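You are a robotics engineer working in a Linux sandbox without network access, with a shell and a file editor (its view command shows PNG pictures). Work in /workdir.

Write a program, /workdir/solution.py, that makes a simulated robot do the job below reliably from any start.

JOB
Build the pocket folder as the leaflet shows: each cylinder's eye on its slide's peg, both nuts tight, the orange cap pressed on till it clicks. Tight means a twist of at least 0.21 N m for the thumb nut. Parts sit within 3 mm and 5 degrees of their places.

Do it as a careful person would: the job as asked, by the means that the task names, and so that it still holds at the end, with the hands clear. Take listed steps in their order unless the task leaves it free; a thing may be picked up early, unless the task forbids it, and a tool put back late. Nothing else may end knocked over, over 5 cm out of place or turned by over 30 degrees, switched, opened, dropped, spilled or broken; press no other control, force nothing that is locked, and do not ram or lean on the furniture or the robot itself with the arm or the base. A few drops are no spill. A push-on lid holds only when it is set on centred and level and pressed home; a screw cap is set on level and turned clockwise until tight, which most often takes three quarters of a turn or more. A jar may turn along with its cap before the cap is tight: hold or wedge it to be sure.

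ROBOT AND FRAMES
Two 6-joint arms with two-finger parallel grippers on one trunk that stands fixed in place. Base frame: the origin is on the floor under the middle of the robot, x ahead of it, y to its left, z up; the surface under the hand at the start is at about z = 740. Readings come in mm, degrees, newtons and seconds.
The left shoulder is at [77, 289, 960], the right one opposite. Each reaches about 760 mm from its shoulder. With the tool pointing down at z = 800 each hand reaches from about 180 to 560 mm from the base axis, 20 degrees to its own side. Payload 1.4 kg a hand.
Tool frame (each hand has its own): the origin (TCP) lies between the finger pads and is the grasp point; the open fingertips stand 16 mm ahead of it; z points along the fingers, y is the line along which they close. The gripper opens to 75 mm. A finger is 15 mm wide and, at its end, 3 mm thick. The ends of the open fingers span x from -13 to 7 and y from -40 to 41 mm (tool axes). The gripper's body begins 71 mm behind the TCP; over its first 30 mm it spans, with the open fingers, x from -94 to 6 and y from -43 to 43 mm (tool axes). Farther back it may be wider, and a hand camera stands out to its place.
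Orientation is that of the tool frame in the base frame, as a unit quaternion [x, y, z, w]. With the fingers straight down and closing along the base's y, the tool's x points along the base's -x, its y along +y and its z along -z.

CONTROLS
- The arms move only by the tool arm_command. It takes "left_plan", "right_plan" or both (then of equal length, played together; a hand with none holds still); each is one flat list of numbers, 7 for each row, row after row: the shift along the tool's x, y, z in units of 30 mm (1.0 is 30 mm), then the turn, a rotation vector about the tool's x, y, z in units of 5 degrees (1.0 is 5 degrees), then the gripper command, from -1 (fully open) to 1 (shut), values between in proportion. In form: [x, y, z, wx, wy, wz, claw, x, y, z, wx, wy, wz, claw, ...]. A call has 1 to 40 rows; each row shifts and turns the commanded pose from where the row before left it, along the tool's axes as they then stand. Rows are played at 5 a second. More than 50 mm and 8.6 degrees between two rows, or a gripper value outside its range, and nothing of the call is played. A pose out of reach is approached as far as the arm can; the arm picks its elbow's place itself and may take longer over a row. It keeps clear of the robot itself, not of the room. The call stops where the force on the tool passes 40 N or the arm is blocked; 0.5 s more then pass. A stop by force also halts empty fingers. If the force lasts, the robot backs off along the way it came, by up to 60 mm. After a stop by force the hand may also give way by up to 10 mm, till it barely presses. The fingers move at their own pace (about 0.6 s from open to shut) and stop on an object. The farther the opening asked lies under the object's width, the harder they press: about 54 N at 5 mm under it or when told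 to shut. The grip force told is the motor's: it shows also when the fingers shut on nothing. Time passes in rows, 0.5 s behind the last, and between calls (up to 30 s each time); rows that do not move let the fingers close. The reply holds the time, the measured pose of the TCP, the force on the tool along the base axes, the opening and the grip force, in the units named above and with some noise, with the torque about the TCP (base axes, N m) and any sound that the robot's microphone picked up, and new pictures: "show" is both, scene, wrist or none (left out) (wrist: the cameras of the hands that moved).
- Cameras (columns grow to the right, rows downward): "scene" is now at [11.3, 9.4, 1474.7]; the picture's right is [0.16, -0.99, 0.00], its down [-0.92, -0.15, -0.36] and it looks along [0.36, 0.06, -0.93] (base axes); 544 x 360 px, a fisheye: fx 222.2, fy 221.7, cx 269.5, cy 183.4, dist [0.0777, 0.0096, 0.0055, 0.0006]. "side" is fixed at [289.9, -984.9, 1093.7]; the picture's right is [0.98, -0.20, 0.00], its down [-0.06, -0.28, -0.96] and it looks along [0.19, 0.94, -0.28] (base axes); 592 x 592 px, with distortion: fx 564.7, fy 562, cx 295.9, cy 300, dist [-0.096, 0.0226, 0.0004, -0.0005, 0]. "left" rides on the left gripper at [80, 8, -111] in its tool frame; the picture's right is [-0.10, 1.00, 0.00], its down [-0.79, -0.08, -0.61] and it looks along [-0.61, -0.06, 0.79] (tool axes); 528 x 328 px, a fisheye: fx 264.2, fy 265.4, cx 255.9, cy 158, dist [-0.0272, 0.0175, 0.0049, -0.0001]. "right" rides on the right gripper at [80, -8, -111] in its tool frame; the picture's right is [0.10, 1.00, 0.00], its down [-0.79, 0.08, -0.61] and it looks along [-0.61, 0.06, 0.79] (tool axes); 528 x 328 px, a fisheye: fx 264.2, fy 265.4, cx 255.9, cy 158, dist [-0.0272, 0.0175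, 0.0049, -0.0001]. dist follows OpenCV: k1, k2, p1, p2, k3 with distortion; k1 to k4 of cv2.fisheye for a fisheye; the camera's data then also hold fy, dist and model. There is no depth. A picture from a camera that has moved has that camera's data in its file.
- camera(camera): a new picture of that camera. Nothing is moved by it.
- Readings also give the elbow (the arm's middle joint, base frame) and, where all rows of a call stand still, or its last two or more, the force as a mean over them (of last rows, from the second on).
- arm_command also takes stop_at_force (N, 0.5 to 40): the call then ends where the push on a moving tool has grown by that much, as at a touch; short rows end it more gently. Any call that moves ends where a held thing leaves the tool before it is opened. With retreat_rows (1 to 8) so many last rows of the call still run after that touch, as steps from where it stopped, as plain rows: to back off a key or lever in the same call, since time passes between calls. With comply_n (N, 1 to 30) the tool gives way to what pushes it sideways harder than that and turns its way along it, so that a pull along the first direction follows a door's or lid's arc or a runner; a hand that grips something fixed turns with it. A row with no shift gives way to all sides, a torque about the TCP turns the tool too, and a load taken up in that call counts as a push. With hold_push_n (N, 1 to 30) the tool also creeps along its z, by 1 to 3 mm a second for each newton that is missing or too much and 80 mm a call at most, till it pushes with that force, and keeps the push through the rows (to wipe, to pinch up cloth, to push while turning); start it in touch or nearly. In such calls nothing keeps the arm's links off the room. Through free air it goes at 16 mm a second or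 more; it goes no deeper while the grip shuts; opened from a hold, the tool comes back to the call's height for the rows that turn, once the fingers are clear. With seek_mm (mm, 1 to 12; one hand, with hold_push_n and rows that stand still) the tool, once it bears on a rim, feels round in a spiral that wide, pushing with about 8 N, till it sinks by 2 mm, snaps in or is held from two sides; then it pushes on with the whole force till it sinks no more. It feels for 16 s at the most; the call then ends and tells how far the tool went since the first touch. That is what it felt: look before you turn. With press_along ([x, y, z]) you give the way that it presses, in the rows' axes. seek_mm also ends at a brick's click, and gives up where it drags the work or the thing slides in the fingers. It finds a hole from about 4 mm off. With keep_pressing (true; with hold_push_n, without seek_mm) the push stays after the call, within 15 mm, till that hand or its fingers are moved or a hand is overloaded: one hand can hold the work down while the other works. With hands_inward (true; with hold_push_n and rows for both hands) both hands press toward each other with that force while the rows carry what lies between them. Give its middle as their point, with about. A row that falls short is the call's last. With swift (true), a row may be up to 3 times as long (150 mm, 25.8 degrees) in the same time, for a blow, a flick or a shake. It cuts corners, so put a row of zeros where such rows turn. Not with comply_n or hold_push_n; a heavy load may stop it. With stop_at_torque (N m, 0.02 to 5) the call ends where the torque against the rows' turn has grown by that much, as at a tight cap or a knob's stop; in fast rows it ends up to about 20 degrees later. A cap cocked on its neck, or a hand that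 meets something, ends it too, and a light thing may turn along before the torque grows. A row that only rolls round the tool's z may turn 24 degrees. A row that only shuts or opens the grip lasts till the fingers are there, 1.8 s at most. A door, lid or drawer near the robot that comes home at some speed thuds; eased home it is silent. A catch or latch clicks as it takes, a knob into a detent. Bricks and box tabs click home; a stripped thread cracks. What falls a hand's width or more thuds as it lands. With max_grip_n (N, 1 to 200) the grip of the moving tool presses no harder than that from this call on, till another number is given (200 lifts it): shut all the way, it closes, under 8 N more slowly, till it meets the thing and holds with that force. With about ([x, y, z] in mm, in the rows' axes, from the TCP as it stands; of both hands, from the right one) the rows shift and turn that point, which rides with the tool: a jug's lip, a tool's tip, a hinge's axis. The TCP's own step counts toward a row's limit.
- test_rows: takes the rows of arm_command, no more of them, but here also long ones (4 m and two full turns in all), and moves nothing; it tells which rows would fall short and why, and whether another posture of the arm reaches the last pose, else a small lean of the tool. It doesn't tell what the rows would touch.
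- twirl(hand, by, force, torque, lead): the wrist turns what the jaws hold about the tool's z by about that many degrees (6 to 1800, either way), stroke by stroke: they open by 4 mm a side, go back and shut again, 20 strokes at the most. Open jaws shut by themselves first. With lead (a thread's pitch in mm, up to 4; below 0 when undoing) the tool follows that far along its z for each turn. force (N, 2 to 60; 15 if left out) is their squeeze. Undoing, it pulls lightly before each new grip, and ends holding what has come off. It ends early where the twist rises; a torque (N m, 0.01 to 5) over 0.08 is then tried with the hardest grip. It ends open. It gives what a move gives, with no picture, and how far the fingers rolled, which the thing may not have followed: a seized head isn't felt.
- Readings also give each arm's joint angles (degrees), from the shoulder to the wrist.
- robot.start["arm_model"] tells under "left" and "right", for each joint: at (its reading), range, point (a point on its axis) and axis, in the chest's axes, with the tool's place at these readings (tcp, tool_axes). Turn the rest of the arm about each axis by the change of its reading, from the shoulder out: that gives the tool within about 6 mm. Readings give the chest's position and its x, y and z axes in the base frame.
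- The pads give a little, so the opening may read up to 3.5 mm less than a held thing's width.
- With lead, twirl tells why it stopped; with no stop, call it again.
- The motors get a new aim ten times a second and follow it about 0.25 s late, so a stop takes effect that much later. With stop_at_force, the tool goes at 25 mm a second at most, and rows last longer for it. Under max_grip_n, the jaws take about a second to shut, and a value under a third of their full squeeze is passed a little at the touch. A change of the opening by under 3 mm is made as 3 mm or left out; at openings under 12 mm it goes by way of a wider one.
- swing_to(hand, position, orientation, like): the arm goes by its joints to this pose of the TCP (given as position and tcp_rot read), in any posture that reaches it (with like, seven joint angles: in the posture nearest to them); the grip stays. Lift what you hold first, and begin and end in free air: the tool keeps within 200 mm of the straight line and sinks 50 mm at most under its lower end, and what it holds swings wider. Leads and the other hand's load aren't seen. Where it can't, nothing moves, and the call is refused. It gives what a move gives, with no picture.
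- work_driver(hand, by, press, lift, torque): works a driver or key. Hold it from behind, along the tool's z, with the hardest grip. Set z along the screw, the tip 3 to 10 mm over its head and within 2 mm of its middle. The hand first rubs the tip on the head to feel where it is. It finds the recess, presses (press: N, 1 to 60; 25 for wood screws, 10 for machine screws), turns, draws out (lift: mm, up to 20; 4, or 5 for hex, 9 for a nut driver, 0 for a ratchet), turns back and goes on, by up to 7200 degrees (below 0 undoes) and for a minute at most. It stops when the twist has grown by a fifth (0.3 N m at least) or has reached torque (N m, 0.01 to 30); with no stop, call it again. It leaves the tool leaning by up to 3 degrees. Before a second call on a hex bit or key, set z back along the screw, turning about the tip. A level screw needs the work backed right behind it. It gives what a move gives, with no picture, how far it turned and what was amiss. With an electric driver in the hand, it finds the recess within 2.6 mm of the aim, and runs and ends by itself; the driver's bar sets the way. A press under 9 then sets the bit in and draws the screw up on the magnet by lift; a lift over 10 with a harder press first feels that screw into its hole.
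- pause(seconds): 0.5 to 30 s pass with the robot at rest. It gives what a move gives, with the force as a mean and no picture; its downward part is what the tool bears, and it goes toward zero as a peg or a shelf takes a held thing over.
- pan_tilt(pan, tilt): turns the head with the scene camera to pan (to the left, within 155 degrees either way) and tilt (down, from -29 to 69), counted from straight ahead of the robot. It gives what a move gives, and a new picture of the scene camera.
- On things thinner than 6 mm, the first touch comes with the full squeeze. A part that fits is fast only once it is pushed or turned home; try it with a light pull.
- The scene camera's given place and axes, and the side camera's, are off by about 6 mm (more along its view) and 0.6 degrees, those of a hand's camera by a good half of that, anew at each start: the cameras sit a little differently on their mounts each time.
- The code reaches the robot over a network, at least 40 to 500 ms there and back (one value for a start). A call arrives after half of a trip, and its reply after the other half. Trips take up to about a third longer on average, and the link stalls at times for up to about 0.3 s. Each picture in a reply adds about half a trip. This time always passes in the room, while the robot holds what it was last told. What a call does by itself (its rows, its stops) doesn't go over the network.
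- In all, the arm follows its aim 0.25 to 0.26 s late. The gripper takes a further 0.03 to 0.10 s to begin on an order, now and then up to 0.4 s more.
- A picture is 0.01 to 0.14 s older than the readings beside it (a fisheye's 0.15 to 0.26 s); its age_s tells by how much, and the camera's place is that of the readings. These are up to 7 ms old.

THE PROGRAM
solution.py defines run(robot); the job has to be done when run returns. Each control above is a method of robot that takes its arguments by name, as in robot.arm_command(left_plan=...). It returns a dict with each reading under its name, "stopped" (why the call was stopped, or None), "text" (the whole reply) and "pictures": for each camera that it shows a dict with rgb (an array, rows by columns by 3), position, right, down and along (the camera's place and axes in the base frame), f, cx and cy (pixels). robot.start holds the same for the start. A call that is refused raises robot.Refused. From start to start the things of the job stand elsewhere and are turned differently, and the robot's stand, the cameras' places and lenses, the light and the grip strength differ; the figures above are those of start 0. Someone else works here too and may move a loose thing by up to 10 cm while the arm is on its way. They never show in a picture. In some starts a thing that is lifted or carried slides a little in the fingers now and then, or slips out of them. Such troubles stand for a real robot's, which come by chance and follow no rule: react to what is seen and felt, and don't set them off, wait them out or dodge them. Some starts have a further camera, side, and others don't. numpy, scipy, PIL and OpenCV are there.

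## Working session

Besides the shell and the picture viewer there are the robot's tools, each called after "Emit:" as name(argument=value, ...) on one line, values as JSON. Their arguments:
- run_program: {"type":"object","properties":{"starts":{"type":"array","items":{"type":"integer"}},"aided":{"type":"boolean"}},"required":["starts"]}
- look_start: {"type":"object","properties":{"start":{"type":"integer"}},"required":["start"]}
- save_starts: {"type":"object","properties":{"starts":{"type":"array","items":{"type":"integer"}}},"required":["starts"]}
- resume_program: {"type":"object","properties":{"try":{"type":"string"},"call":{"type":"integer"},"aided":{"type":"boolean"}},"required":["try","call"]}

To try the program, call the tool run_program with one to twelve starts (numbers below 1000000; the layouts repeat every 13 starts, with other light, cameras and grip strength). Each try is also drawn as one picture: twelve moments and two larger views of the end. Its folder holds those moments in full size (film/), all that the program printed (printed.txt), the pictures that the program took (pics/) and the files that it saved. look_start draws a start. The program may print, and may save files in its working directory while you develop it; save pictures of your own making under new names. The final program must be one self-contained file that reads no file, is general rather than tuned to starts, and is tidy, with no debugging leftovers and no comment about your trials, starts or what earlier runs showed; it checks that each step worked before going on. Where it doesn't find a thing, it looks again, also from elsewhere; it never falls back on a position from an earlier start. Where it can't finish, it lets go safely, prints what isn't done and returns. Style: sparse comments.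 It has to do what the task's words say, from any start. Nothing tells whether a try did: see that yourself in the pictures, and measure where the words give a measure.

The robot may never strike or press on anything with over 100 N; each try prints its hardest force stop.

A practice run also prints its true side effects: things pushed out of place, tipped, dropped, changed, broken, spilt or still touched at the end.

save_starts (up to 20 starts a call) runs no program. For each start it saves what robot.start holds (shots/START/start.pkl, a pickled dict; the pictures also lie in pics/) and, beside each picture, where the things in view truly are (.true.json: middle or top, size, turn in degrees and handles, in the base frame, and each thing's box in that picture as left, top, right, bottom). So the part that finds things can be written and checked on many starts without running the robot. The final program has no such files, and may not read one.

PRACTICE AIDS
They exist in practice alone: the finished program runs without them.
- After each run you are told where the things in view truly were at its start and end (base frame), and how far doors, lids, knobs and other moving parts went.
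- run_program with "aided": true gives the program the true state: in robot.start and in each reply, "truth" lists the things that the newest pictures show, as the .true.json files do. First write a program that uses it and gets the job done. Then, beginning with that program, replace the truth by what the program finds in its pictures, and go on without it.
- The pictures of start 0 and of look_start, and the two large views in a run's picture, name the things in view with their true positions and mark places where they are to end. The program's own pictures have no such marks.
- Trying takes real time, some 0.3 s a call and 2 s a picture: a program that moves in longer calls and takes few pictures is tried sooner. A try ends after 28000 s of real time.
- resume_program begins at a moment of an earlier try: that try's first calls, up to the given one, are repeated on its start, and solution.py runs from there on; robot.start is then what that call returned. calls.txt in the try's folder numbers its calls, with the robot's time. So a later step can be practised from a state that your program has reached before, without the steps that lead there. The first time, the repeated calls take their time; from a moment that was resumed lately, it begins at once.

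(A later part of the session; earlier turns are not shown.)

```bash
cd /workdir; cat src/e_arm.py src/f_plan.py
```

```text
# ---------------------------------------------------------------- arms

WEIGHT = {"template": 3.2, "long slide": 1.5, "short slide": 1.2, "cylinder": 0.8, "sleeve": 0, "bar": 1.4, "nut": 0, "cap": 0}
PAD, SIGHT = np.array([2.0, 0, 11]), np.array([-0.61, 0, 0.79])


class Arm:
    """One arm: its readings, a filter for where it truly is, and moves that allow for friction."""

    # Filter state: joint offsets, sag, backlash, local joint error, base error, tool error, local shift.
    SPREAD = np.r_[[2.5] * 6, 0, 0.1, 0.15, 0.7, 0.7, 0, [0.3] * 6, [0.2] * 6,
                   12, 12, 10, 0.5, 0.5, 0, 0.7, 0.7, 0.7, 0.3, 0.3, 0.3, [0.5] * 3]
    LOCAL = np.r_[18:24, 36:39]
    # Friction holds a joint while its aim lies within BAND of it. WAY is the direction in which it arrives.
    BAND = np.array([0.4, 1.6, 0.85, 0.9, 0.75, 0.6])
    WAY = np.array([1, 1, 1, -1, 1, 1])
    BACK_OFF = np.array([0.7, 2.0, 1.0, 1.5, 1.4, 1.4])
    SHOULDER = np.eye(6)[1]
    STIFFNESS = np.radians([80, 80, 80, 10, 10, 10])

    def __init__(self, robot, name):
        self.robot, self.name, self.side = robot, name, SIDE[name]
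        self.x, self.cov = np.zeros(39), sigmas(*self.SPREAD)
        self.slack, self.bias = np.zeros(6), np.array([0, -0.3, -0.2, 0, 0, 0])
        self.q, self.grip, self.mount, self.held, self.synced, self.clicked = None, -1.0, None, None, False, False
        self.shyness = 14.0
        self.read(robot.start)
        self.aim = self.q

    def read(self, reply):
        self.reply = reply
        self.reading = shift(*reply[self.name + "_position"])
        self.reading[:3, :3] = Rotation.from_quat(reply[self.name + "_tcp_rot"]).as_matrix()
        self.opening, self.torque = reply[self.name + "_grip_width"], reply[self.name + "_ft_torque"]
        self.clicked |= bool(re.search(r"heard:.*(snap|click)", reply.get("text", "")))
        q = np.delete(reply[self.name + "_joint angles"], 2)
        errors = untwist(inv(self.reading) @ forward(self.side, q + np.vstack([np.zeros(6), np.eye(6) * 0.01])))
        errors /= [0.08, 0.08, 0.08, 0.04, 0.04, 0.04]
        J = (errors[1:] - errors[0]).T / 0.01
        q = q - np.linalg.solve(J.T @ J + np.eye(6) / 0.035 ** 2, J.T @ errors[0])
        if self.q is not None:
            keep = np.ones(39)
            keep[self.LOCAL] = np.exp(-(norm(q - self.q) + 0.1) / 40)
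            self.x = self.x * keep
            self.cov = self.cov * np.outer(keep, keep) + np.diag((1 - keep ** 2) * self.SPREAD ** 2)
        self.q = q

    def load(self, q):
        """Torques of the arm's own weight and of the held part, in N m."""
        shoulder, elbow, fourth, wrist, tool = links(self.side, q)
        at = [T[..., :3, 3] for T in (shoulder, elbow, fourth, wrist)]
        weights = [(14.7, (at[0] + at[1]) / 2), (9.8, (at[1] + at[2]) / 2), (4.4, at[2]), (3.9, at[3]),
                   (6.9, (tool @ [-44, 0, -96, 1])[..., :3]), (self.weight, (tool @ np.r_[PAD, 1])[..., :3])]
        axes = [shoulder[..., :3, 1]] * 3 + [wrist[..., :3, 0] * self.side, tool[..., :3, 2] * -self.side]
        torques = np.zeros(np.shape(q))
        for j, (axis, pivot, first) in enumerate(zip(axes, at + at[3:], (0, 1, 3, 4, 5))):
            torques[..., j + 1] = sum(w * (np.cross(c - pivot, -UP) * axis).sum(-1) for w, c in weights[first:]) / 1000
        return torques

    def idle(self, q, push=0.0):
        """The aim that leaves the joints in the middle of their friction while the tool pushes with that force."""
        pads = (forward(self.side, q + np.vstack([np.zeros(6), np.eye(6) * 0.01])) @ np.r_[PAD, 1])[:, :3]
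        torques = (pads[1:] - pads[0]) / np.radians(0.01) @ (push + UP * self.weight) / 1000
        return q + self.bias + torques / self.STIFFNESS

    def errors(self, q, slack, x):
        base = shift(60, 300 * self.side, 960)
        joints = x[..., :6] + x[..., 6:12] * self.load(q) + x[..., 12:18] * slack + x[..., 18:24]
        return joints, shift(*x[..., 36:].T) @ base @ twist(x[..., 24:30]) @ inv(base), twist(x[..., 30:36])

    def place_of(self, q, slack, x=None):
        joints, base, tool = self.errors(q, slack, self.x if x is None else x)
        return base @ forward(self.side, q + joints) @ tool

    @property
    def pose(self):
        return self.place_of(self.q, self.slack)

    @property
    def weight(self):
        return WEIGHT[self.held.kind] if self.held else 0.0

    @property
    def gripping(self):
        return bool(self.held) and self.opening > self.width - 6

    def joints_for(self, T, slack=0):
        _, base, tool = self.errors(self.q, slack, self.x)
        q = true = inverse(self.side, inv(base) @ T @ inv(tool))
        for _ in range(2):
            q = true - self.errors(q, slack, self.x)[0]
        return q

    def camera_slopes(self):
        cameras = self.place_of(self.q, self.slack, self.x + np.vstack([np.zeros(39), np.eye(39) * 0.01])) @ self.mount
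        return cameras[0], untwist(inv(cameras[0]) @ cameras[1:]).T / 0.01

    def learn(self, camera, camera_cov):
        """Takes over what a picture told about the camera's place."""
        for final in False, False, True:
            guess, H = self.camera_slopes()
            gain = self.cov @ H.T @ inv(H @ self.cov @ H.T + 1e-8 * np.eye(6))
            self.x = self.x + gain @ untwist(inv(guess) @ camera)
            if final:
                self.cov = self.cov - gain @ (H @ self.cov @ H.T - camera_cov) @ gain.T
                self.cov = (self.cov + self.cov.T) / 2

    def swing(self, T):
        """Goes by the joints to a pose, which also makes the commanded pose known."""
        aim = self.joints_for(T)
        goal = forward(self.side, aim)
        before = self.q
        self.call("swing_to", hand=self.name, position=goal[:3, 3].tolist(), like=np.insert(aim, 2, 0).tolist(),
                  orientation=Rotation.from_matrix(goal[:3, :3]).as_quat().tolist())
        self.aim, self.slack, self.synced = aim, np.clip((self.q - before) / 2, -1, 1), True

    def call(self, control, **options):
        try:
            self.read(getattr(self.robot, control)(**options))
        except self.robot.Refused as refusal:
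            raise Trouble("the %s arm refused a move (%s)" % (self.name, refusal))
        return self.reply

    def play(self, aims, pace=1.0, still=1, **options):
        """Commands the joints along straight pieces through the given aims."""
        path = [self.aim]
        for aim in np.clip(aims, LOW + [1, 1, 3, 1, 1, 1], HIGH - 1):
            poses = forward(self.side, np.linspace(path[-1], aim, 9))
            rates = norm(untwist(inv(poses[:-1]) @ poses[1:]).reshape(8, 2, 3), axis=2) * 8 / [32, 6]
            count = max(rates.max(), np.abs(aim - path[-1]).max() / 8) / pace
            path += list(np.linspace(path[-1], aim, int(count) + 2)[1:])
        path = np.array(path + [path[-1]] * still)
        poses = forward(self.side, path)
        steps = untwist(inv(poses[:-1]) @ poses[1:]) / [30, 30, 30, 5, 5, 5]
        rows = np.c_[steps, np.full(len(steps), self.grip)]
        model = self.q
        for aim in path:
            moved = np.clip(0, aim - self.idle(model) - self.BAND, aim - self.idle(model) + self.BAND)
            model, self.slack = model + moved, np.clip(self.slack + moved * 3, -1, 1)
        for first in range(0, len(rows), 40):
            reply = self.call("arm_command", **{self.name + "_plan": rows[first:first + 40].ravel().tolist()}, **options)
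            if reply["stopped"] or "short by" in reply["text"]:
                self.aim, self.synced = self.q, False
                self.shyness += 5 * ("robot's body" in reply["text"])
                raise Trouble("the %s arm fell short: %s" % (self.name, reply["stopped"] or "out of reach"))
        self.aim = path[-1]

    def reachable(self, T):
        q = self.joints_for(T, self.WAY)
        if (q < LOW + [1, 1, 6, 1, 1, 1]).any() or (q > HIGH - 1).any():
            raise Trouble("a pose is out of the %s arm's reach" % self.name)
        return q

    def aims(self, path, push=0.0):
        """The aims that draw the joints along a path against their friction."""
        pull, last, aims = np.clip(self.aim - self.idle(self.q, push), -self.BAND, self.BAND), self.q, []
        for q in path:
            moving = np.abs(q - last) > 0.2
            pull, last = np.where(moving, self.BAND * np.sign(q - last), pull), np.where(moving, q, last)
            aims.append(self.idle(q, push) + pull)
        return aims

    def move(self, T, via=()):
        self.play(self.aims(list(via) + [self.reachable(T)]), still=2)

    def line(self, start, T):
        count = int(norm(T[:3, 3] - start[:3, 3]) / 6) + 1
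        poses = start @ twist(untwist(inv(start) @ T) * np.arange(1, count + 1)[:, None] / count)
        return self.reachable(poses) + self.joints_for(start, self.slack) - self.joints_for(start, self.WAY)

    def glide(self, T, push=0.0):
        """Goes to a pose with the tool in a straight line."""
        self.play(self.aims(self.line(self.pose, T), push), 0.5)

    def rise(self, height):
        try:
            path = self.line(self.pose, shift(z=height) @ self.pose)
        except Trouble:
            path = [self.raised(self.q, height)]
        self.play(self.aims(path), 0.5)

    def raised(self, q, height):
        """The joints after a turn of the shoulder alone that lifts the tool by so much."""
        z = forward(self.side, np.array([q, q - self.SHOULDER]))[:, 2, 3]
        return q - self.SHOULDER * height / (z[1] - z[0])

    def arrive(self, q, gain):
        """Backs every joint off and comes down on q, so that friction and backlash repeat."""
        aim, back = self.idle(q) + self.WAY * self.BAND, self.WAY * self.BACK_OFF
        start = aim - back - 2 * self.WAY * self.BAND
        ramp = [np.where(self.SHOULDER, *shares) for shares in ((1, 0.7), (0.65, 0.25), (0.3, 0), (0, 0))]
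        self.play([np.where(self.SHOULDER, start, self.aim), start, start] + [aim - back * share for share in ramp], 1.4)
        if np.abs(q - self.q).max() > 7:
            self.aim, self.synced = self.q, False
            raise Trouble("the %s arm strayed from its aim" % self.name)
        self.bias = np.clip(self.bias + gain * np.clip(q - self.q, -1.5, 1.5), -2.5, 2.5)

    def hover(self, T, tolerance=2.0):
        for attempt in range(int(6 / tolerance)):
            self.arrive(self.reachable(T), 0.5 if attempt else 0.9)
            if norm((self.pose - T)[:2, 3]) < tolerance:
                return

    def landing(self, T):
        """The joints at which a turn of the shoulder alone brings the tool to the height of the pose."""
        return self.raised(self.q, (T - self.pose)[2, 3])

    def landing_miss(self, T, points):
        return norm((carry(self.place_of(self.landing(T), self.slack), points) - carry(T, points))[:, :2], axis=1).max()

    def poise(self, T, height, points, tolerance):
        """Hovers so that the shoulder alone will land the points (tool frame) where the pose has them."""
        for attempt in range(12):
            self.arrive(self.raised(self.reachable(T), height), 0.35)
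            dbg('    poise', round(self.landing_miss(T, points), 2), self.raised(self.reachable(T), height) - self.q)  #D
            if self.landing_miss(T, points) < tolerance * (1 + attempt / 8):
                return

    def dip(self, depth):
        """Lowers the tool by the shoulder alone; tells whether it got so far."""
        goal, z = self.raised(self.q, -depth), self.pose[2, 3] - depth
        for extra in 0, 0.3, 0.6:
            self.play([self.idle(goal) + self.BAND * [0.4, 1, 0.6, 0.3, 0.4, 0.4] + extra * self.SHOULDER], 0.2)
            if self.pose[2, 3] < z + 1.5:
                return True
        return False

    def press(self, force):
        """Bears straight down on what the tool touches."""
        self.play([self.idle(self.q, -UP * force) + self.BAND * [0, 1, 0.6, 0, 0, 0]], 0.3)

    def wiggle(self, force, size):
        """Eases off and bears down again while the wrist strains to and fro."""
        idle, phase = self.idle(self.q), np.linspace(0, np.pi, 25)[:, None]
        bearing_down = self.idle(self.q, -UP * force) + self.BAND * [0, 1, 0.6, 0, 0, 0] - idle
        self.play(idle + bearing_down * (0.2 - 0.8 * np.cos(phase)) + np.sin(phase * [0, 0, 0, 10, 8, 6]) * size)

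    def relax(self):
        self.play([self.idle(self.q)])

    def open(self, opening):
        self.grip = float(np.clip(1 - opening / 37.5, -1, 1))
        self.play([self.aim], still=1)

    def shut(self, force=200):
        self.grip = 1.0
        self.play([self.aim], still=2, max_grip_n=force)

    def let_go(self, opening):
        self.relax()
        self.open(opening)
        self.rise(40)

    def picture(self):
        """A picture with the hand masked out, and the doubt about the camera's place."""
        view = View(self.robot.camera(camera=self.name)["pictures"][self.name])
        if self.mount is None:
            fingers = Thing("fingers", self.reading, finger_outline(self.opening))
            fit(view, sigmas(2, 2, 4.5, 0.3, 0.3, 0.3), [fingers], {})
            self.mount = inv(self.reading) @ view.pose
        view.pose, H = self.camera_slopes()
        hand = Thing("hand", self.pose, hand_shape(self.side, self.opening + 1))
        view.free &= ~grown(view.silhouette(hand, ("finger", "body")), 2)
        return view, H @ self.cov @ H.T

    def faces(self, thing):
        to = thing.middle - (self.pose @ [80, 0, -111, 1])[:3]
        return norm(to) < 480 and unit(to) @ self.pose[:3, :3] @ SIGHT > 0.45

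    def slip_doubt(self, scale):
        """How far the held thing may have moved between the pads, in its own frame."""
        fall, depth = np.r_[self.pose[2, :3], 0, 0, 0] * scale, np.r_[SIGHT, 0, 0, 0] * (self.held.kind not in ROUND)
        change = frame_change(inv(self.hold) @ shift(*PAD))
        return change @ (sigmas(0.1, 0.4, 0.1, 0.6, 0.5 + scale, 0.6) + np.outer(fall, fall) + np.outer(depth, depth)) @ change.T


# ---------------------------------------------------------------- grasps and routes

ALL_ROUND = tuple(range(0, 360, 10))
# Where to pinch: x, y, height of the fingertips' lowest corner, headings, width, cost.
SITES = {
    "template": [(0, y, 6, (90, 270), 15, abs(y + 5) / 15) for y in (-20, -5, 10)],
    "slide": [(x, 0, 7.5, (0, 180), 21.5, abs(x) / 15) for x in (-4, 6)] + [(5.25, 0, 5.5, (90, 270), 42.3, 0)],
    "cylinder": [(x, 0, z, (0, 180), 29.6, abs(x - 16) / 20 + z / 30) for x in (6, 16, 26) for z in (8, 16)]
    + [(16.55, -y * k, 5, (90 * k,), 39.7, y / 2) for y in (13, 15) for k in (1, -1)],
    "sleeve": [(0, 0, z, ALL_ROUND, 18, z / 30) for z in (7, 13)],
    "bar": [(x, 0, 2, (0, 180), 23.8, abs(x) / 15) for x in (-30, -15, 0, 15, 30)],
    "nut": [(0, 0, z, ALL_ROUND, 27.2, z / 30) for z in (3.5, 7)],
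    "cap": [(0, 0, z, ALL_ROUND, 19.6, z / 30) for z in (7, 13)],
}
# Where to pinch a tumbled part from any side: a point, the line along which the fingers close, width.
TUMBLED_SITES = {
    "cylinder": [((x, 0, z), turn(2, a), 29.6) for x in (8, 16.5, 25) for z in (9, 16) for a in (0, 180)]
    + [((16.55, y, z), turn(2, a), 39.7) for y in (-8, 8) for z in (7, 13) for a in (90, 270)]
    + [((x, y, 12.75), turn(0, a), 25.5) for x in (20, 28) for y in (-5, 5) for a in (90, 270)],
    **{kind: [((0, 0, z), turn(2, a), width) for z in heights for a in range(0, 360, 15)]
       + [((0, 0, length / 2), turn(0, a), length) for a in (90, 270)]
       for kind, heights, width, length in (("sleeve", (7, 14.5), 18, 21.5), ("nut", (6, 9.3), 27.2, 14.8), ("cap", (7, 15), 19.6, 24))},
}
LEANS = np.arange(-15, 56, 5.0)
SPOTS = np.array([planar(x, y, TABLE, yaw) for x in range(270, 600, 35) for y in range(-480, 481, 40) for yaw in range(0, 360, 20)])


def robot_body():
    s = Shape(20.0)
    s.box(-100, 162, -600, 600, 700, 850, sharp=False)
    for y in 300, -300:
        s.tube((60, y, 850), (60, y, 1010), 72)
    return Thing("robot", np.eye(4), s.finish())


BODY = robot_body()


def outward(arm, place):
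    return (place - [60, 300 * arm.side, 0]) * [1, 1, 0]


def pinch(x, y, low, heading, lean):
    drop = 5 * np.cos(np.radians(lean)) + 5 * np.abs(np.sin(np.radians(lean)))
    return shift(x, y, low + drop) @ pointing(heading, lean) @ shift(*-PAD)


@cache
def grasps(kind):
    """Tool poses in the part's frame, with their widths and costs."""
    rows = np.array([(x, y, low, heading, lean, width, cost + (lean / 30) ** 2)
                     for x, y, low, headings, width, cost in SITES[kind.split()[-1]] for heading in headings for lean in LEANS])
    part = [Thing(kind, np.eye(4))]
    rows = rows[[all(clearance(Thing("hand", pinch(*row[:5]), hand_shape(1.0, row[5] + gap)), part, 4.0) > 2 for gap in (14, 26)) for row in rows]]
    return pinch(*rows.T[:5]), rows[:, 5], rows[:, 6]


@cache
def tumbled_grasps(kind):
    rows = [(shift(*point) @ axes @ turn(1, angle) @ shift(*-PAD), width) for point, axes, width in TUMBLED_SITES[kind] for angle in range(0, 360, 10)]
    part = [Thing(kind, np.eye(4))]
    rows = [(G, width) for G, width in rows if all(clearance(Thing("hand", G, hand_shape(1.0, width + gap)), part, 4.0) > 2 for gap in (14, 26))]
    return np.array([G for G, _ in rows]), np.array([width for _, width in rows])


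def grasps_for(part):
    """The grasps that suit the way the part lies."""
    if tilt(part.pose) < 25 or part.kind not in TUMBLES:
        return grasps(part.kind)
    G, widths = tumbled_grasps(part.kind)
    leans, slants = tilt(part.pose @ G @ FLIP), np.abs((part.pose @ G)[:, 2, 1])
    keep = (leans < 66) & (slants < 0.45)
    return G[keep], widths[keep], ((leans / 40) ** 2 + (slants * 6) ** 2 + norm(carry(G, PAD[None])[:, 0] - part.shape.middle, axis=1) / 8)[keep]


def strain(q, elbow):
    """The cost of a posture; infinite where the joints have no room left to correct."""
    room = np.minimum(q - LOW, np.minimum(HIGH, [180, 180, 156, 180, 180, 180]) - q)
    cost = (np.maximum(1 - room / 25, 0) ** 2).sum(-1) * 2 + (np.maximum(60 - q[..., 2], 0) / 12) ** 2
    return np.where((room.min(-1) < 6) | (q[..., 2] < elbow), np.inf, cost)


def reach_cost(arm, poses, rise, elbow=30):
    return np.maximum(strain(arm.joints_for(poses), elbow), strain(arm.joints_for(shift(z=rise) @ poses), elbow))


def body_room(arm, hand, q, far):
    """The robot stops short of its own body, going by the commanded pose."""
    return clearance(hand.at(forward(arm.side, q)), [BODY], far + arm.shyness) - arm.shyness


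def hand_room(arm, pose, opening, obstacles, rises=(0,), floor=1.0):
    hand = Thing("hand", pose, hand_shape(arm.side, opening))
    if hand.bottom < TABLE + floor:
        return 0.0
    room = min(clearance(hand.at(shift(z=rise) @ pose), obstacles + [BODY]) for rise in rises)
    return min(room, body_room(arm, hand, arm.joints_for(pose), 12.0)) if pose[0, 3] < 380 else room


def room_cost(arm, pose, opening, obstacles, least, floor=1.0):
    room = hand_room(arm, pose, opening, obstacles, (0, 12, 25), floor)
    return np.inf if room < least else 4 / room


def cheapest(costs, extra):
    """The index with the least sum of a known cost and one that is dear to work out."""
    best = np.inf, None
    for i in np.argsort(costs, axis=None):
        if costs.flat[i] >= best[0]:
            break
        index = np.unravel_index(i, costs.shape)
        best = min(best, (costs.flat[i] + extra(*index), index), key=lambda pair: pair[0])
    return best


def free_spot(part, scene, hand, lying=np.eye(4), onward=(), away=0):
    """The cost and pose of a clear place where the hand (arm, grasp, width) can lay the part down.

    If onward hands are given with their costs, one of them has to reach it there.
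    """
    hands = [(0, (hand[0], lying @ hand[1], hand[2]))] + list(onward)
    reaches = np.array([cost + reach_cost(arm, SPOTS @ grasp, 30) for cost, (arm, grasp, _) in hands])
    distances = norm(SPOTS[:, :3, 3] - part.middle, axis=1)
    costs = reaches[0] + (reaches[1:].min(0) if onward else 0) + np.where(distances < away, np.inf, distances / 300)
    margin = 22 if tilt(lying) < 5 else 35

    def room(k):
        if clearance(part.at(SPOTS[k] @ lying), scene + [BODY], margin + 3.0) < margin:
            return np.inf
        used = [hands[0]] + ([hands[1 + reaches[1:, k].argmin()]] if onward else [])
        return sum(room_cost(arm, SPOTS[k] @ grasp, width + 14, scene, 6, -2) for _, (arm, grasp, width) in used)

    cost, best = cheapest(costs, room)
    return cost, best and SPOTS[best] @ lying


def landings(kind, G):
    """For each grasp, the cost and the turn of laying the part down so that it comes to rest as nearly upright as can be."""
    leans = np.arange(-30, 61, 5.0)
    poses = pointing(0, leans) @ inv(G)[:, None]
    lows = (poses[..., 2, :3] @ np.vstack(SHAPES[kind].corners).T).min(-1) + poses[..., 2, 3]
    clear = carry(pointing(0, leans), hand_shape(1.0, 40).cloud)[..., 2].min(-1) - lows > 1
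    costs = np.inf
    for rest, regrasps, most in rests(kind):
        off = off_rest(kind, poses, rest)
        costs = np.minimum(costs, np.where(clear & (off < most), 12 * regrasps + (off / 11) ** 2 + (leans / 40) ** 2, np.inf))
    return costs.min(1), poses[np.arange(len(G)), costs.argmin(1)]


def hooks(part, out):
    """The points of the part's upper rims that face outward, with the cost of dragging it by each."""
    points = carry(part.pose, part.shape.edges[:, :3])
    faces = part.shape.edges[:, 6:].reshape(-1, 2, 3) @ part.pose[:3, :3].T
    heights, offsets, facing = points[:, 2] - part.bottom, points - part.middle, faces.sum(1) @ out
    upper = (faces[..., 2].max(1) > 0.9) & (heights > 8) & (facing > 0.6)
    costs = np.abs(np.cross(offsets, out)[:, 2]) / 4 + 6 * (1 - facing) + np.maximum(-offsets @ out, 0) / 2 + heights / 10
    best = []
    for i in np.argsort(costs):
        if upper[i] and all(norm(points[i] - points[j]) > 6 for j in best):
            best.append(i)
    return zip(points[best[:8]], costs[best[:8]])


def plan_drag(arms, part, scene):
    """An arm, an opening, a pose with the back of the lower finger over the part's far rim, and a free shift inward; or None."""
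    arm = min(arms, key=lambda arm: norm(outward(arm, part.middle)))
    out = unit(outward(arm, part.middle))
    touches = []
    for point, cost in hooks(part, out):
        for over, aside, lean, k, opening in product((6, 3, -5), (0, 15, -15), range(40, 71, 5), (1, -1), (0, 30, 60)):
            back = 2, k * (opening / 2 + 2.8 + max(over, 0) / 6), 16 - max(over, 0)
            T = shift(*point + min(over, 0) * out) @ pointing(bearing(out) + aside, lean, 90 * k) @ shift(*-np.array(back))
            touches.append((T, opening, cost + (6 - over) + (lean / 25) ** 2 + abs(aside) / 10 - opening / 60))
    if not touches:
        return None
    poses, openings, costs = map(np.array, zip(*touches))
    drags = np.array([(turn(2, angle) @ np.r_[-length * out, 1])[:3] for angle in range(-30, 31, 15) for length in (20, 40, 60)])
    least = min(6, clearance(part, scene) - 1)
    ways = [[shift(*drag * share) for share in np.linspace(1, 0, int(norm(drag) / 10), endpoint=False)] for drag in drags]
    free = [all(clearance(part.at(step @ part.pose), scene + [BODY]) > least for step in way) for way in ways]
    drag_costs = np.where(free, 200 / -(drags @ out) + np.abs(np.cross(drags, out)[:, 2]) / 10, np.inf)

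    @cache
    def start_room(i):
        return room_cost(arm, poses[i], openings[i], scene + [part.at(shift(z=-5) @ part.pose)], 3, 8)

    def room(i, k):
        if start_room(i) == np.inf:
            return np.inf
        return start_room(i) + max(room_cost(arm, shift(z=-5) @ step @ poses[i], openings[i], scene, 2) for step in ways[k]) * 3

    _, best = cheapest((costs + reach_cost(arm, poses, 30, 22))[:, None] + drag_costs, room)
    return best and (arm, openings[best[0]], poses[best[0]], drags[best[1]])


def route(arm, goal, obstacles, opening=None):
    """Joint waypoints to the goal, raised at the shoulder as far as the hand and its load need."""
    start, end = arm.q, arm.joints_for(goal)
    hand = Thing("hand", None, hand_shape(arm.side, max(arm.opening, opening or 0)))
    loads = [(hand, np.eye(4))] + ([(arm.held, arm.hold)] if arm.held else [])

    def room(q):
        T = arm.place_of(q, 0)
        bodies = [t.at(T @ offset) for t, offset in loads]
        rooms = [min(clearance(b, obstacles + [BODY], 20.0), b.bottom - TABLE) for b in bodies]
        return min(rooms + [body_room(arm, hand, q, 12.0) + 8])

    rooms = room(start), room(end)
    for lift, fold in (0, 0), (3, 0), (6, 0), (10, 0), (15, 0), (22, 0), (5, -15), (25, 15), (15, -30), (35, 30):
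        change = np.array([0, -lift, fold, 0, 0, 0])
        path = [start, start + change, end + change, end] if lift else [start, end]
        samples = np.vstack([np.linspace(a, b, int(np.abs(b - a).max() / 2) + 2) for a, b in zip(path, path[1:])])
        places = arm.place_of(samples, 0)[:, :3, 3]
        needs = np.minimum(19, np.minimum(rooms[0] + norm(places - places[0], axis=1) / 8, rooms[1] + norm(places - places[-1], axis=1) / 8) - 3)
        if all(room(q) > need for q, need in zip(samples, needs)):
            return path[1:-1]
    raise Trouble("no free way for the %s arm" % arm.name)
```

```bash
cd /workdir; sed -n 1,340p src/g_job.py
```

```text
# ---------------------------------------------------------------- the job

SLIDE_SEATS = [post @ shift(CYLINDER_EYE - CYLINDER_HOLE - SLIDE_PEG) for post in POSTS]
# The leaflet's steps: the seats on the plate, the height over them at which a part meets its pins, and where on the part.
STEPS = {
    "template": ([planar(-41.7, 0, 0, -90)], 8.3, [(38, -46), (-38, -46)]),
    "long slide": (SLIDE_SEATS[:2], 5.6, [(-8, 0), (24, 0)]),
    "short slide": (SLIDE_SEATS[2:], 5.6, [(-8, 0), (24, 0)]),
    "cylinder": ([post @ shift(-CYLINDER_HOLE) for post in POSTS], 19.4, [(CYLINDER_HOLE, 0), (CYLINDER_EYE, 0)]),
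    "sleeve": ([shift(x, y) for x, y in STUDS], STUD_TOP, [(0, 0)]),
    "bar": ([planar(STUDS[0][0], 0, 21.55, 90)], STUD_TOP - 21.55, [(98, 0), (-98, 0)]),
    "nut": ([shift(x, y, 32) for x, y in STUDS], STUD_TOP - 32, [(0, 0)]),
    "cap": ([shift(*KNOB)], 9.4, [(0, 0)]),
}
# How high over its seat a part stops until it is turned or pressed home.
REST = {"nut": 6.0, "cap": 1.5}
NUT_OPENING = 44
# Where to aim, in turn, when a part that looks lined up stands on its pin: along the line of sight, and across it.
SEARCH = [0, 0, 0] + [r * (1.3 * np.cos(a) + 0.8j * np.sin(a)) for r, a in zip(np.linspace(0.7, 1.8, 9), np.arange(9) * 2.4)]
# Views over the table: azimuth and distance from the shoulder, height, lean, roll.
SURVEY = [(-30, 400, 900, 0, 0), (-45, 430, 880, 10, 40), (-12, 450, 880, 10, -35), (-45, 220, 950, -5, 0),
          (25, 220, 950, -5, 0), (0, 430, 890, 5, 0), (30, 430, 890, 5, 0)]
FAR_SURVEY = [(azimuth, 560, 850, 25, 0) for azimuth in (-30, -10, 10, 30)]


def polar(arm, azimuth, distance, z, lean, roll):
    return planar(60, 300 * arm.side, z, arm.side * azimuth) @ shift(distance) @ pointing(0, lean, arm.side * roll)


def home(arm):
    return polar(arm, 40, 310, 950, 0, 0)


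def variants(kind, pose, step=10):
    return pose @ turn(2, np.arange(0, 360, step if kind in ROUND else 180 if kind == "bar" else 360))


class Job:
    def __init__(self, robot):
        self.robot = robot
        self.arms = [Arm(robot, name) for name in SIDE]
        self.plate, self.leaflet, self.parts, self.busy = None, None, [], None
        self.last_seen, self.fallen = {}, set()
        self.todo, self.tight = {kind: list(step[0]) for kind, step in STEPS.items()}, 0

    def scene(self, but=None):
        return [t for t in [self.plate, self.leaflet] + self.parts if t and t is not but]

    def loose(self, kind=None):
        return [p for p in self.parts if p.seat is None and kind in (None, p.kind)]

    def forget(self, part, fell=False):
        if fell:
            self.fallen.add(part.kind)
        if part in self.parts:
            dbg(' gone', part.kind, part.middle)  #D
            self.parts.remove(part)
            self.last_seen[part.kind] = part.middle

    # ------------------------------------------------------------ seeing

    def look(self, arm, doubts=None):
        """Takes a picture, corrects the arm's place and the doubted things, and tells which of them showed."""
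        view, camera_doubt = arm.picture()
        doubts = dict(doubts or {})
        if arm.held:
            arm.held.pose = arm.pose @ arm.hold
            doubts.setdefault(arm.held, arm.slip_doubt(1.5))
        guess, before = view.pose, {t: t.pose for t in doubts}
        view.support = {}
        for widen in 1, 1, 9:
            view.pose = guess
            for thing, pose in before.items():
                thing.pose = pose
            cov, support = fit(view, camera_doubt * widen, [self.plate], doubts, self.scene(), arm.held)
            view.support.update(support)
            bad = [t for t, (share, weight) in support.items() if share < 0.5 and weight > (60 if t is self.plate else 0)]
            if not bad:
                break
            if self.plate not in bad:
                doubts = {t: doubt for t, doubt in doubts.items() if t not in bad}
        if self.plate not in bad:
            arm.learn(view.pose, cov[:6, :6])
        view.shown = [t for t in doubts if t not in bad and view.support[t][1] > 10 and self.plate not in bad]
        for thing, pose in before.items():
            if thing not in view.shown:
                thing.pose = arm.pose @ arm.hold if thing is arm.held else pose
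        if arm.held:
            arm.hold = inv(arm.pose) @ arm.held.pose
        logview(self, arm, view, guess, before)  #D
        return view

    def scan(self, arm):
        """Brings the loose parts in view up to date: refines them, forgets those that are gone and adds new ones."""
        near = [p for p in self.loose() if p is not arm.held and arm.faces(p)]
        view = self.look(arm, {p: lying_doubt(p, 6, 5) for p in near})
        sure = [p for p in view.shown if p.quality > 0.5 and view.support[p][0] > 0.65]
        for part in near:
            share, weight = view.support[part]
            if part not in sure and share < 0.65 and weight > 20 and view.share(part) > 0.6:
                part.quality *= 0.5 if share > 0.5 else 0
        known = [t for t in self.scene(self.plate) if t in sure or t not in self.loose() or t is arm.held]
        for new in spot(view, self.plate, known, self.fallen):
            rivals = [p for p in self.parts if clearance(new, [p], 3.0) < (-4.5 if new.propped and (p.seat is not None or p.kind != new.kind) else 1)]
            if all(p.seat is None and p.quality < new.quality for p in rivals):
                dbg(' new', new.kind, new.middle, round(new.quality, 2), round(tilt(new.pose)), new.propped, [(p.kind, round(p.quality, 2)) for p in rivals])  #D
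                self.parts = [p for p in self.parts if p not in rivals] + [new]
        self.parts = [gauged(view, p, self.scene(), p.kind in self.fallen) if p in sure else p for p in self.parts]
        for part in self.loose():
            if part.quality <= 0.2 or any(p is not part and p.quality >= part.quality and norm(p.middle - part.middle) < 8 for p in self.loose()):
                self.forget(part)
        return view

    def find_fixture(self):
        for arm in self.arms:
            arm.swing(home(arm))
        for pan, tilt_down in (0, 58), (0, 48), (20, 55), (-20, 55), (0, 66):
            view = View(self.robot.pan_tilt(pan=pan, tilt=tilt_down)["pictures"]["scene"])
            self.plate = find_plate(view)
            self.leaflet = self.plate and find_leaflet(view, self.plate)
            if self.leaflet:
                return
        if not self.plate:
            raise Trouble("the base plate was not found")

    def missing(self, kinds):
        return [kind for kind in kinds if sum(p.quality > 0.35 for p in self.loose(kind)) < len(self.todo[kind])]

    def survey(self, views, turn_by=0, wanted=None):
        """Scans the table with each hand's camera; with kinds wanted, only till none of them is missing."""
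        for arm in sorted(self.arms, key=lambda arm: arm is not self.busy):
            for azimuth, *rest in views:
                if wanted and not self.missing(wanted):
                    return
                T = polar(arm, azimuth + turn_by, *rest)
                if hand_room(arm, T, 75, self.scene()) >= 12:
                    self.go(arm, T, 75)
                    self.scan(arm)

    def look_at(self, place, turn_by):
        """Scans a place from above."""
        arm = min(self.arms, key=lambda arm: norm(outward(arm, place)) - 100 * (arm is self.busy))
        out = outward(arm, place)
        poses = np.array([shift(*(place - unit(out) * short)[:2], TABLE + 100) @ pointing(bearing(out) + turn_by, lean)
                          for short in range(30, 240, 30) for lean in (0, 10, 20, 30)])
        costs = reach_cost(arm, poses, 0) + tilt(poses @ FLIP) / 10 + norm(poses[:, :3, 3] - place, axis=1) / 30
        _, best = cheapest(costs, lambda i: room_cost(arm, poses[i], 75, self.scene(), 12))
        if best:
            self.go(arm, poses[best], 75)
            self.scan(arm)

    def search(self, kind):
        """Looks for a part where one was last seen, and then all over the table."""
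        place = self.last_seen.pop(kind, None)
        for turn_by in (0, 60, -60) if place is not None else ():
            if self.missing([kind]):
                self.look_at(place, turn_by)
        if not self.loose(kind):
            self.fallen.add(kind)
            self.survey(SURVEY + FAR_SURVEY, np.random.uniform(-10, 10), [kind])
        if not self.loose(kind):
            raise Trouble("no %s was found" % kind)

    # ------------------------------------------------------------ moving

    def go(self, arm, T, opening=None):
        """Takes the hand through free air to a pose, after sending the other arm home."""
        if self.busy not in (None, arm):
            self.go(self.busy, home(self.busy))
        self.busy = arm
        if not arm.synced:
            arm.swing(arm.place_of(arm.raised(arm.q, 15), 0))
        via = route(arm, T, self.scene(arm.held), opening)
        if opening is not None and opening > arm.opening + 2:
            arm.move(T, via)
            arm.open(opening)
        else:
            arm.grip = arm.grip if opening is None else 1 - opening / 37.5
            arm.move(T, via)

    def choices(self, part, poses, rise, gaps, least, elbow):
        """For each arm, the cost of each grasp at each of these poses of the part, and a test for room round the hand."""
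        G, widths, costs = grasps_for(part.at(poses[0]))
        scene, rooms = self.scene(part), {}

        def room(a, k, i):
            arm, T = self.arms[a], poses[k] @ G[i]
            key = a, T.round(2).tobytes()
            if key not in rooms:
                rooms[key] = room_cost(arm, T, widths[i] + gaps[0], scene, least)
                if rooms[key] == np.inf and gaps[1:]:
                    rooms[key] = room_cost(arm, T, widths[i] + gaps[1], scene, 1.2) + 8
                if part.askew and rooms[key] < np.inf and hand_room(arm, T, widths[i] + 14, [part.at(poses[k])], (5, 10, 16), -2) < 1.5:
                    rooms[key] = np.inf
            return rooms[key]

        return costs / 2 + np.array([reach_cost(arm, poses[:, None] @ G, rise, elbow) for arm in self.arms]), room

    def shortlist(self, part, costs, room):
        """Each arm's few cheapest grasps that differ well from one another, as (cost, hand)."""
        G, widths, _ = grasps_for(part)
        hands, costs = [], costs.copy()
        for a in (0, 1) * 3:
            cost, best = cheapest(costs[a], lambda k, i: room(a, k, i))
            if best:
                hands.append((cost, (self.arms[a], G[best[1]], widths[best[1]])))
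                costs[a][:, (G[:, :3, :3] * G[best[1], :3, :3]).sum((1, 2)) > 2.7] = np.inf
        return hands

    def plan(self, part, goals):
        """Cost, hand (arm, grasp, width) and goal of the best carry to one of the goals, else to a free spot to grasp anew from."""
        kind, upright = part.kind, part.at(goals[0])
        picks, pick_room = self.choices(part, part.pose[None], 30, (14, 9), 3, 28)
        places, place_room = self.choices(part, goals, STEPS[kind][1] + 10, (8,), 1.5, 38)
        G, widths, _ = grasps(kind)
        leans = tilt(G @ FLIP)
        places += np.where(leans > (26 if kind in ROUND else 36 if "slide" in kind else 60), np.inf, (leans / 30) ** 4 / 2)
        plan = np.inf, None, None, False
        if part.askew:
            picks += landings(kind, grasps_for(part)[0])[0]
        else:
            change = np.array([0.0 if arm is self.busy else 0.3 for arm in self.arms])[:, None, None]
            cost, best = cheapest(picks + places + change, lambda a, k, i: pick_room(a, 0, i) + place_room(a, k, i))
            if best:
                plan = cost, (self.arms[best[0]], G[best[2]], widths[best[2]]), goals[best[1]], True
            if cost < 15:
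                return plan
        lasts = [(cost, (arm, spin @ grasp, width)) for cost, (arm, grasp, width) in self.shortlist(upright, places, place_room)
                 for spin in variants(kind, np.eye(4), 90)]
        for pick_cost, hand in sorted(self.shortlist(part, picks, pick_room), key=lambda pick: pick[0]):
            lying = grounded(kind, landings(kind, hand[1][None])[1][0] if part.askew else np.eye(4))
            onward = self.onward(kind, lying, lasts) if pick_cost + 8 < plan[0] else ()
            if onward:
                cost, goal = free_spot(part, self.scene(part), hand, lying, onward)
                if pick_cost + cost + 6 < plan[0]:
                    plan = pick_cost + cost + 6, hand, goal, False
        return plan

    def onward(self, kind, lying, lasts):
        """The hands that can go on with a part laid down so: the given ones, or ones that turn it further up."""
        pose, regrasps = settled(kind, lying)
        if regrasps:
            G, _, costs = grasps_for(Thing(kind, pose))
            gains = landings(kind, G)[0] - 12 * regrasps
            clear = carry(pose @ G, hand_shape(1.0, 40).cloud[::3])[..., 2].min(-1) > 1.5
            costs = np.where(clear & (gains < 0), costs / 2 + gains / 2 + 6 * regrasps, np.inf)
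            lasts = self.shortlist(Thing(kind, pose), np.array([[costs]] * 2), lambda *index: 0)
        return [(cost, (arm, pose @ grasp, width)) for cost, (arm, grasp, width) in lasts]

    def clear_way(self, blocked, goals):
        """Puts aside the loose part that lies nearest to a part which cannot be got at, or to its seat."""
        places = [blocked] + [blocked.at(goal) for goal in goals]
        for part in sorted(self.loose(), key=lambda p: clearance(p, places, 90.0)):
            if part is not blocked and not part.askew and clearance(part, places, 90.0) < 90:
                for _, hand in self.shortlist(part, *self.choices(part, part.pose[None], 30, (14, 9), 3, 28)):
                    goal = free_spot(part, self.scene(part), hand, away=160)[1]
                    if goal is not None:
                        dbg('CLEAR', part.kind, part.middle, goal[:3, 3])  #D
                        return self.pick(part, *hand) and self.put_down(hand[0], goal)
        self.look_at(blocked.middle, np.random.uniform(-40, 40))
        raise Trouble("the %s is out of reach" % blocked.kind)

    def drag_nearer(self, part, arm, opening, T, drag):
        """Draws a part that no grasp reaches toward the robot under the back of a finger."""
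        dbg('DRAG', part.kind, part.middle, arm.name, opening, tilt(T @ FLIP).round(), arm.joints_for(T).round(), drag, (inv(T) @ part.pose)[:3, 3])  #D
        planned, touch, tips = part.pose, inv(part.pose) @ T, np.array([PAD + [0, k * opening / 2, 0] for k in (1, -1)])
        self.go(arm, shift(z=35) @ T, opening)
        if not self.still_there(arm, part, planned):
            return
        for attempt in range(4):
            arm.poise(part.pose @ touch, 14, tips, 1.2)
            if part not in self.look(arm, {part: lying_doubt(part, 2.5, 3)}).shown:
                return arm.rise(25)
            dbg(' over', round(arm.landing_miss(part.pose @ touch, tips), 1), untwist(inv(part.pose @ touch) @ arm.pose), truth(arm.reply, part.kind))  #D
            if arm.landing_miss(part.pose @ touch, tips) < 1.8:
                break
        force = 2 + WEIGHT[part.kind]
        arm.dip((arm.pose - part.pose @ touch)[2, 3] + 1)
        arm.press(force)
        start, place = arm.pose, part.pose
        dbg(' pressed', err(arm.pose, part.pose @ touch), arm.reply[arm.name + '_contact_force'], truth(arm.reply, part.kind))  #D
        for share in np.linspace(0, 1, int(norm(drag) / 14) + 1)[1:]:
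            arm.play(arm.aims(arm.reachable((shift(*drag * share) @ start)[None]), -UP * force), 0.3)
            moved = (arm.pose - start)[:3, 3]
            dbg(' dragged', err(arm.pose, start), arm.reply[arm.name + '_contact_force'], truth(arm.reply, part.kind))  #D
            if moved[2] < -8:
                break
            part.pose = shift(*moved[:2]) @ place
        arm.rise(45)
        self.scan(arm)

    def still_there(self, arm, part, planned):
        """Tells whether a close look finds the part about where it was planned for."""
        if part not in self.scan(arm).shown:
            part.quality *= 0.6
            return False
        return part in self.parts and np.abs(untwist(inv(planned) @ part.pose)).max() < 14

    def pick(self, part, arm, grasp, width):
        """Takes the part up; False if it is no longer where it was seen."""
        scene = self.scene(part)
        gap = next((gap for gap, room in ((26, 6), (20, 6), (14, 2.5)) if hand_room(arm, part.pose @ grasp, width + gap, scene, (0, 15)) > room), 9)
        self.go(arm, shift(z=45) @ part.pose @ grasp, width + gap)
        if not self.still_there(arm, part, part.pose) or hand_room(arm, part.pose @ grasp, width + gap, self.scene(part), (0, 15)) < 0.6:
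            return False
        for attempt in range(4):
            arm.hover(shift(z=22) @ part.pose @ grasp, min(gap / 9, 2))
            arm.glide(shift(z=1) @ part.pose @ grasp)
            if part not in self.look(arm, {part: lying_doubt(part, 2.5, 3)}).shown:
                arm.rise(45)
                return False
            miss = untwist(inv(part.pose @ grasp) @ arm.pose)
            height = (arm.pose - part.pose @ grasp)[2, 3]
            dbg(' down', miss, height)  #D
            if np.abs(miss[:2]).max() < 3.5 + attempt and height > -2 - attempt:
                if height > 1.5:
                    arm.dip(height - 0.5)
                break
            arm.rise(25)
        arm.shut()
        part.pose = shift(*arm.pose[:3, 1] * (inv(arm.pose) @ part.pose @ grasp)[1, 3] * [-1, -1, 0]) @ part.pose
        self.look(arm, {part: lying_doubt(part, 2, 2)})
        dbg(' shut', arm.opening, untwist(inv(part.pose @ grasp) @ arm.pose))  #D
        if abs(arm.opening - width + 1.5) > 3.5:
            arm.let_go(width + gap)
            self.forget(part, True)
            return False
        arm.held, arm.hold, arm.grasp, arm.width = part, inv(arm.pose) @ part.pose, grasp, width
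        self.lift(arm)
        return True

    def lift(self, arm):
        """Raises the held part, after drawing it out from under the robot's body if it lies there."""
        part = arm.held
        under = 176 - carry(part.pose, part.shape.cloud)[:, 0].min()
        if under > 0:
            scene = self.scene(part)
            arm.rise(10)
            poses = [shift(under + 8, y) @ arm.pose for y in (0, 15, -15, 30, -30)]
            arm.glide(max(poses, key=lambda T: min(clearance(part.at(T @ arm.hold), scene), hand_room(arm, T, arm.opening, scene))))
```

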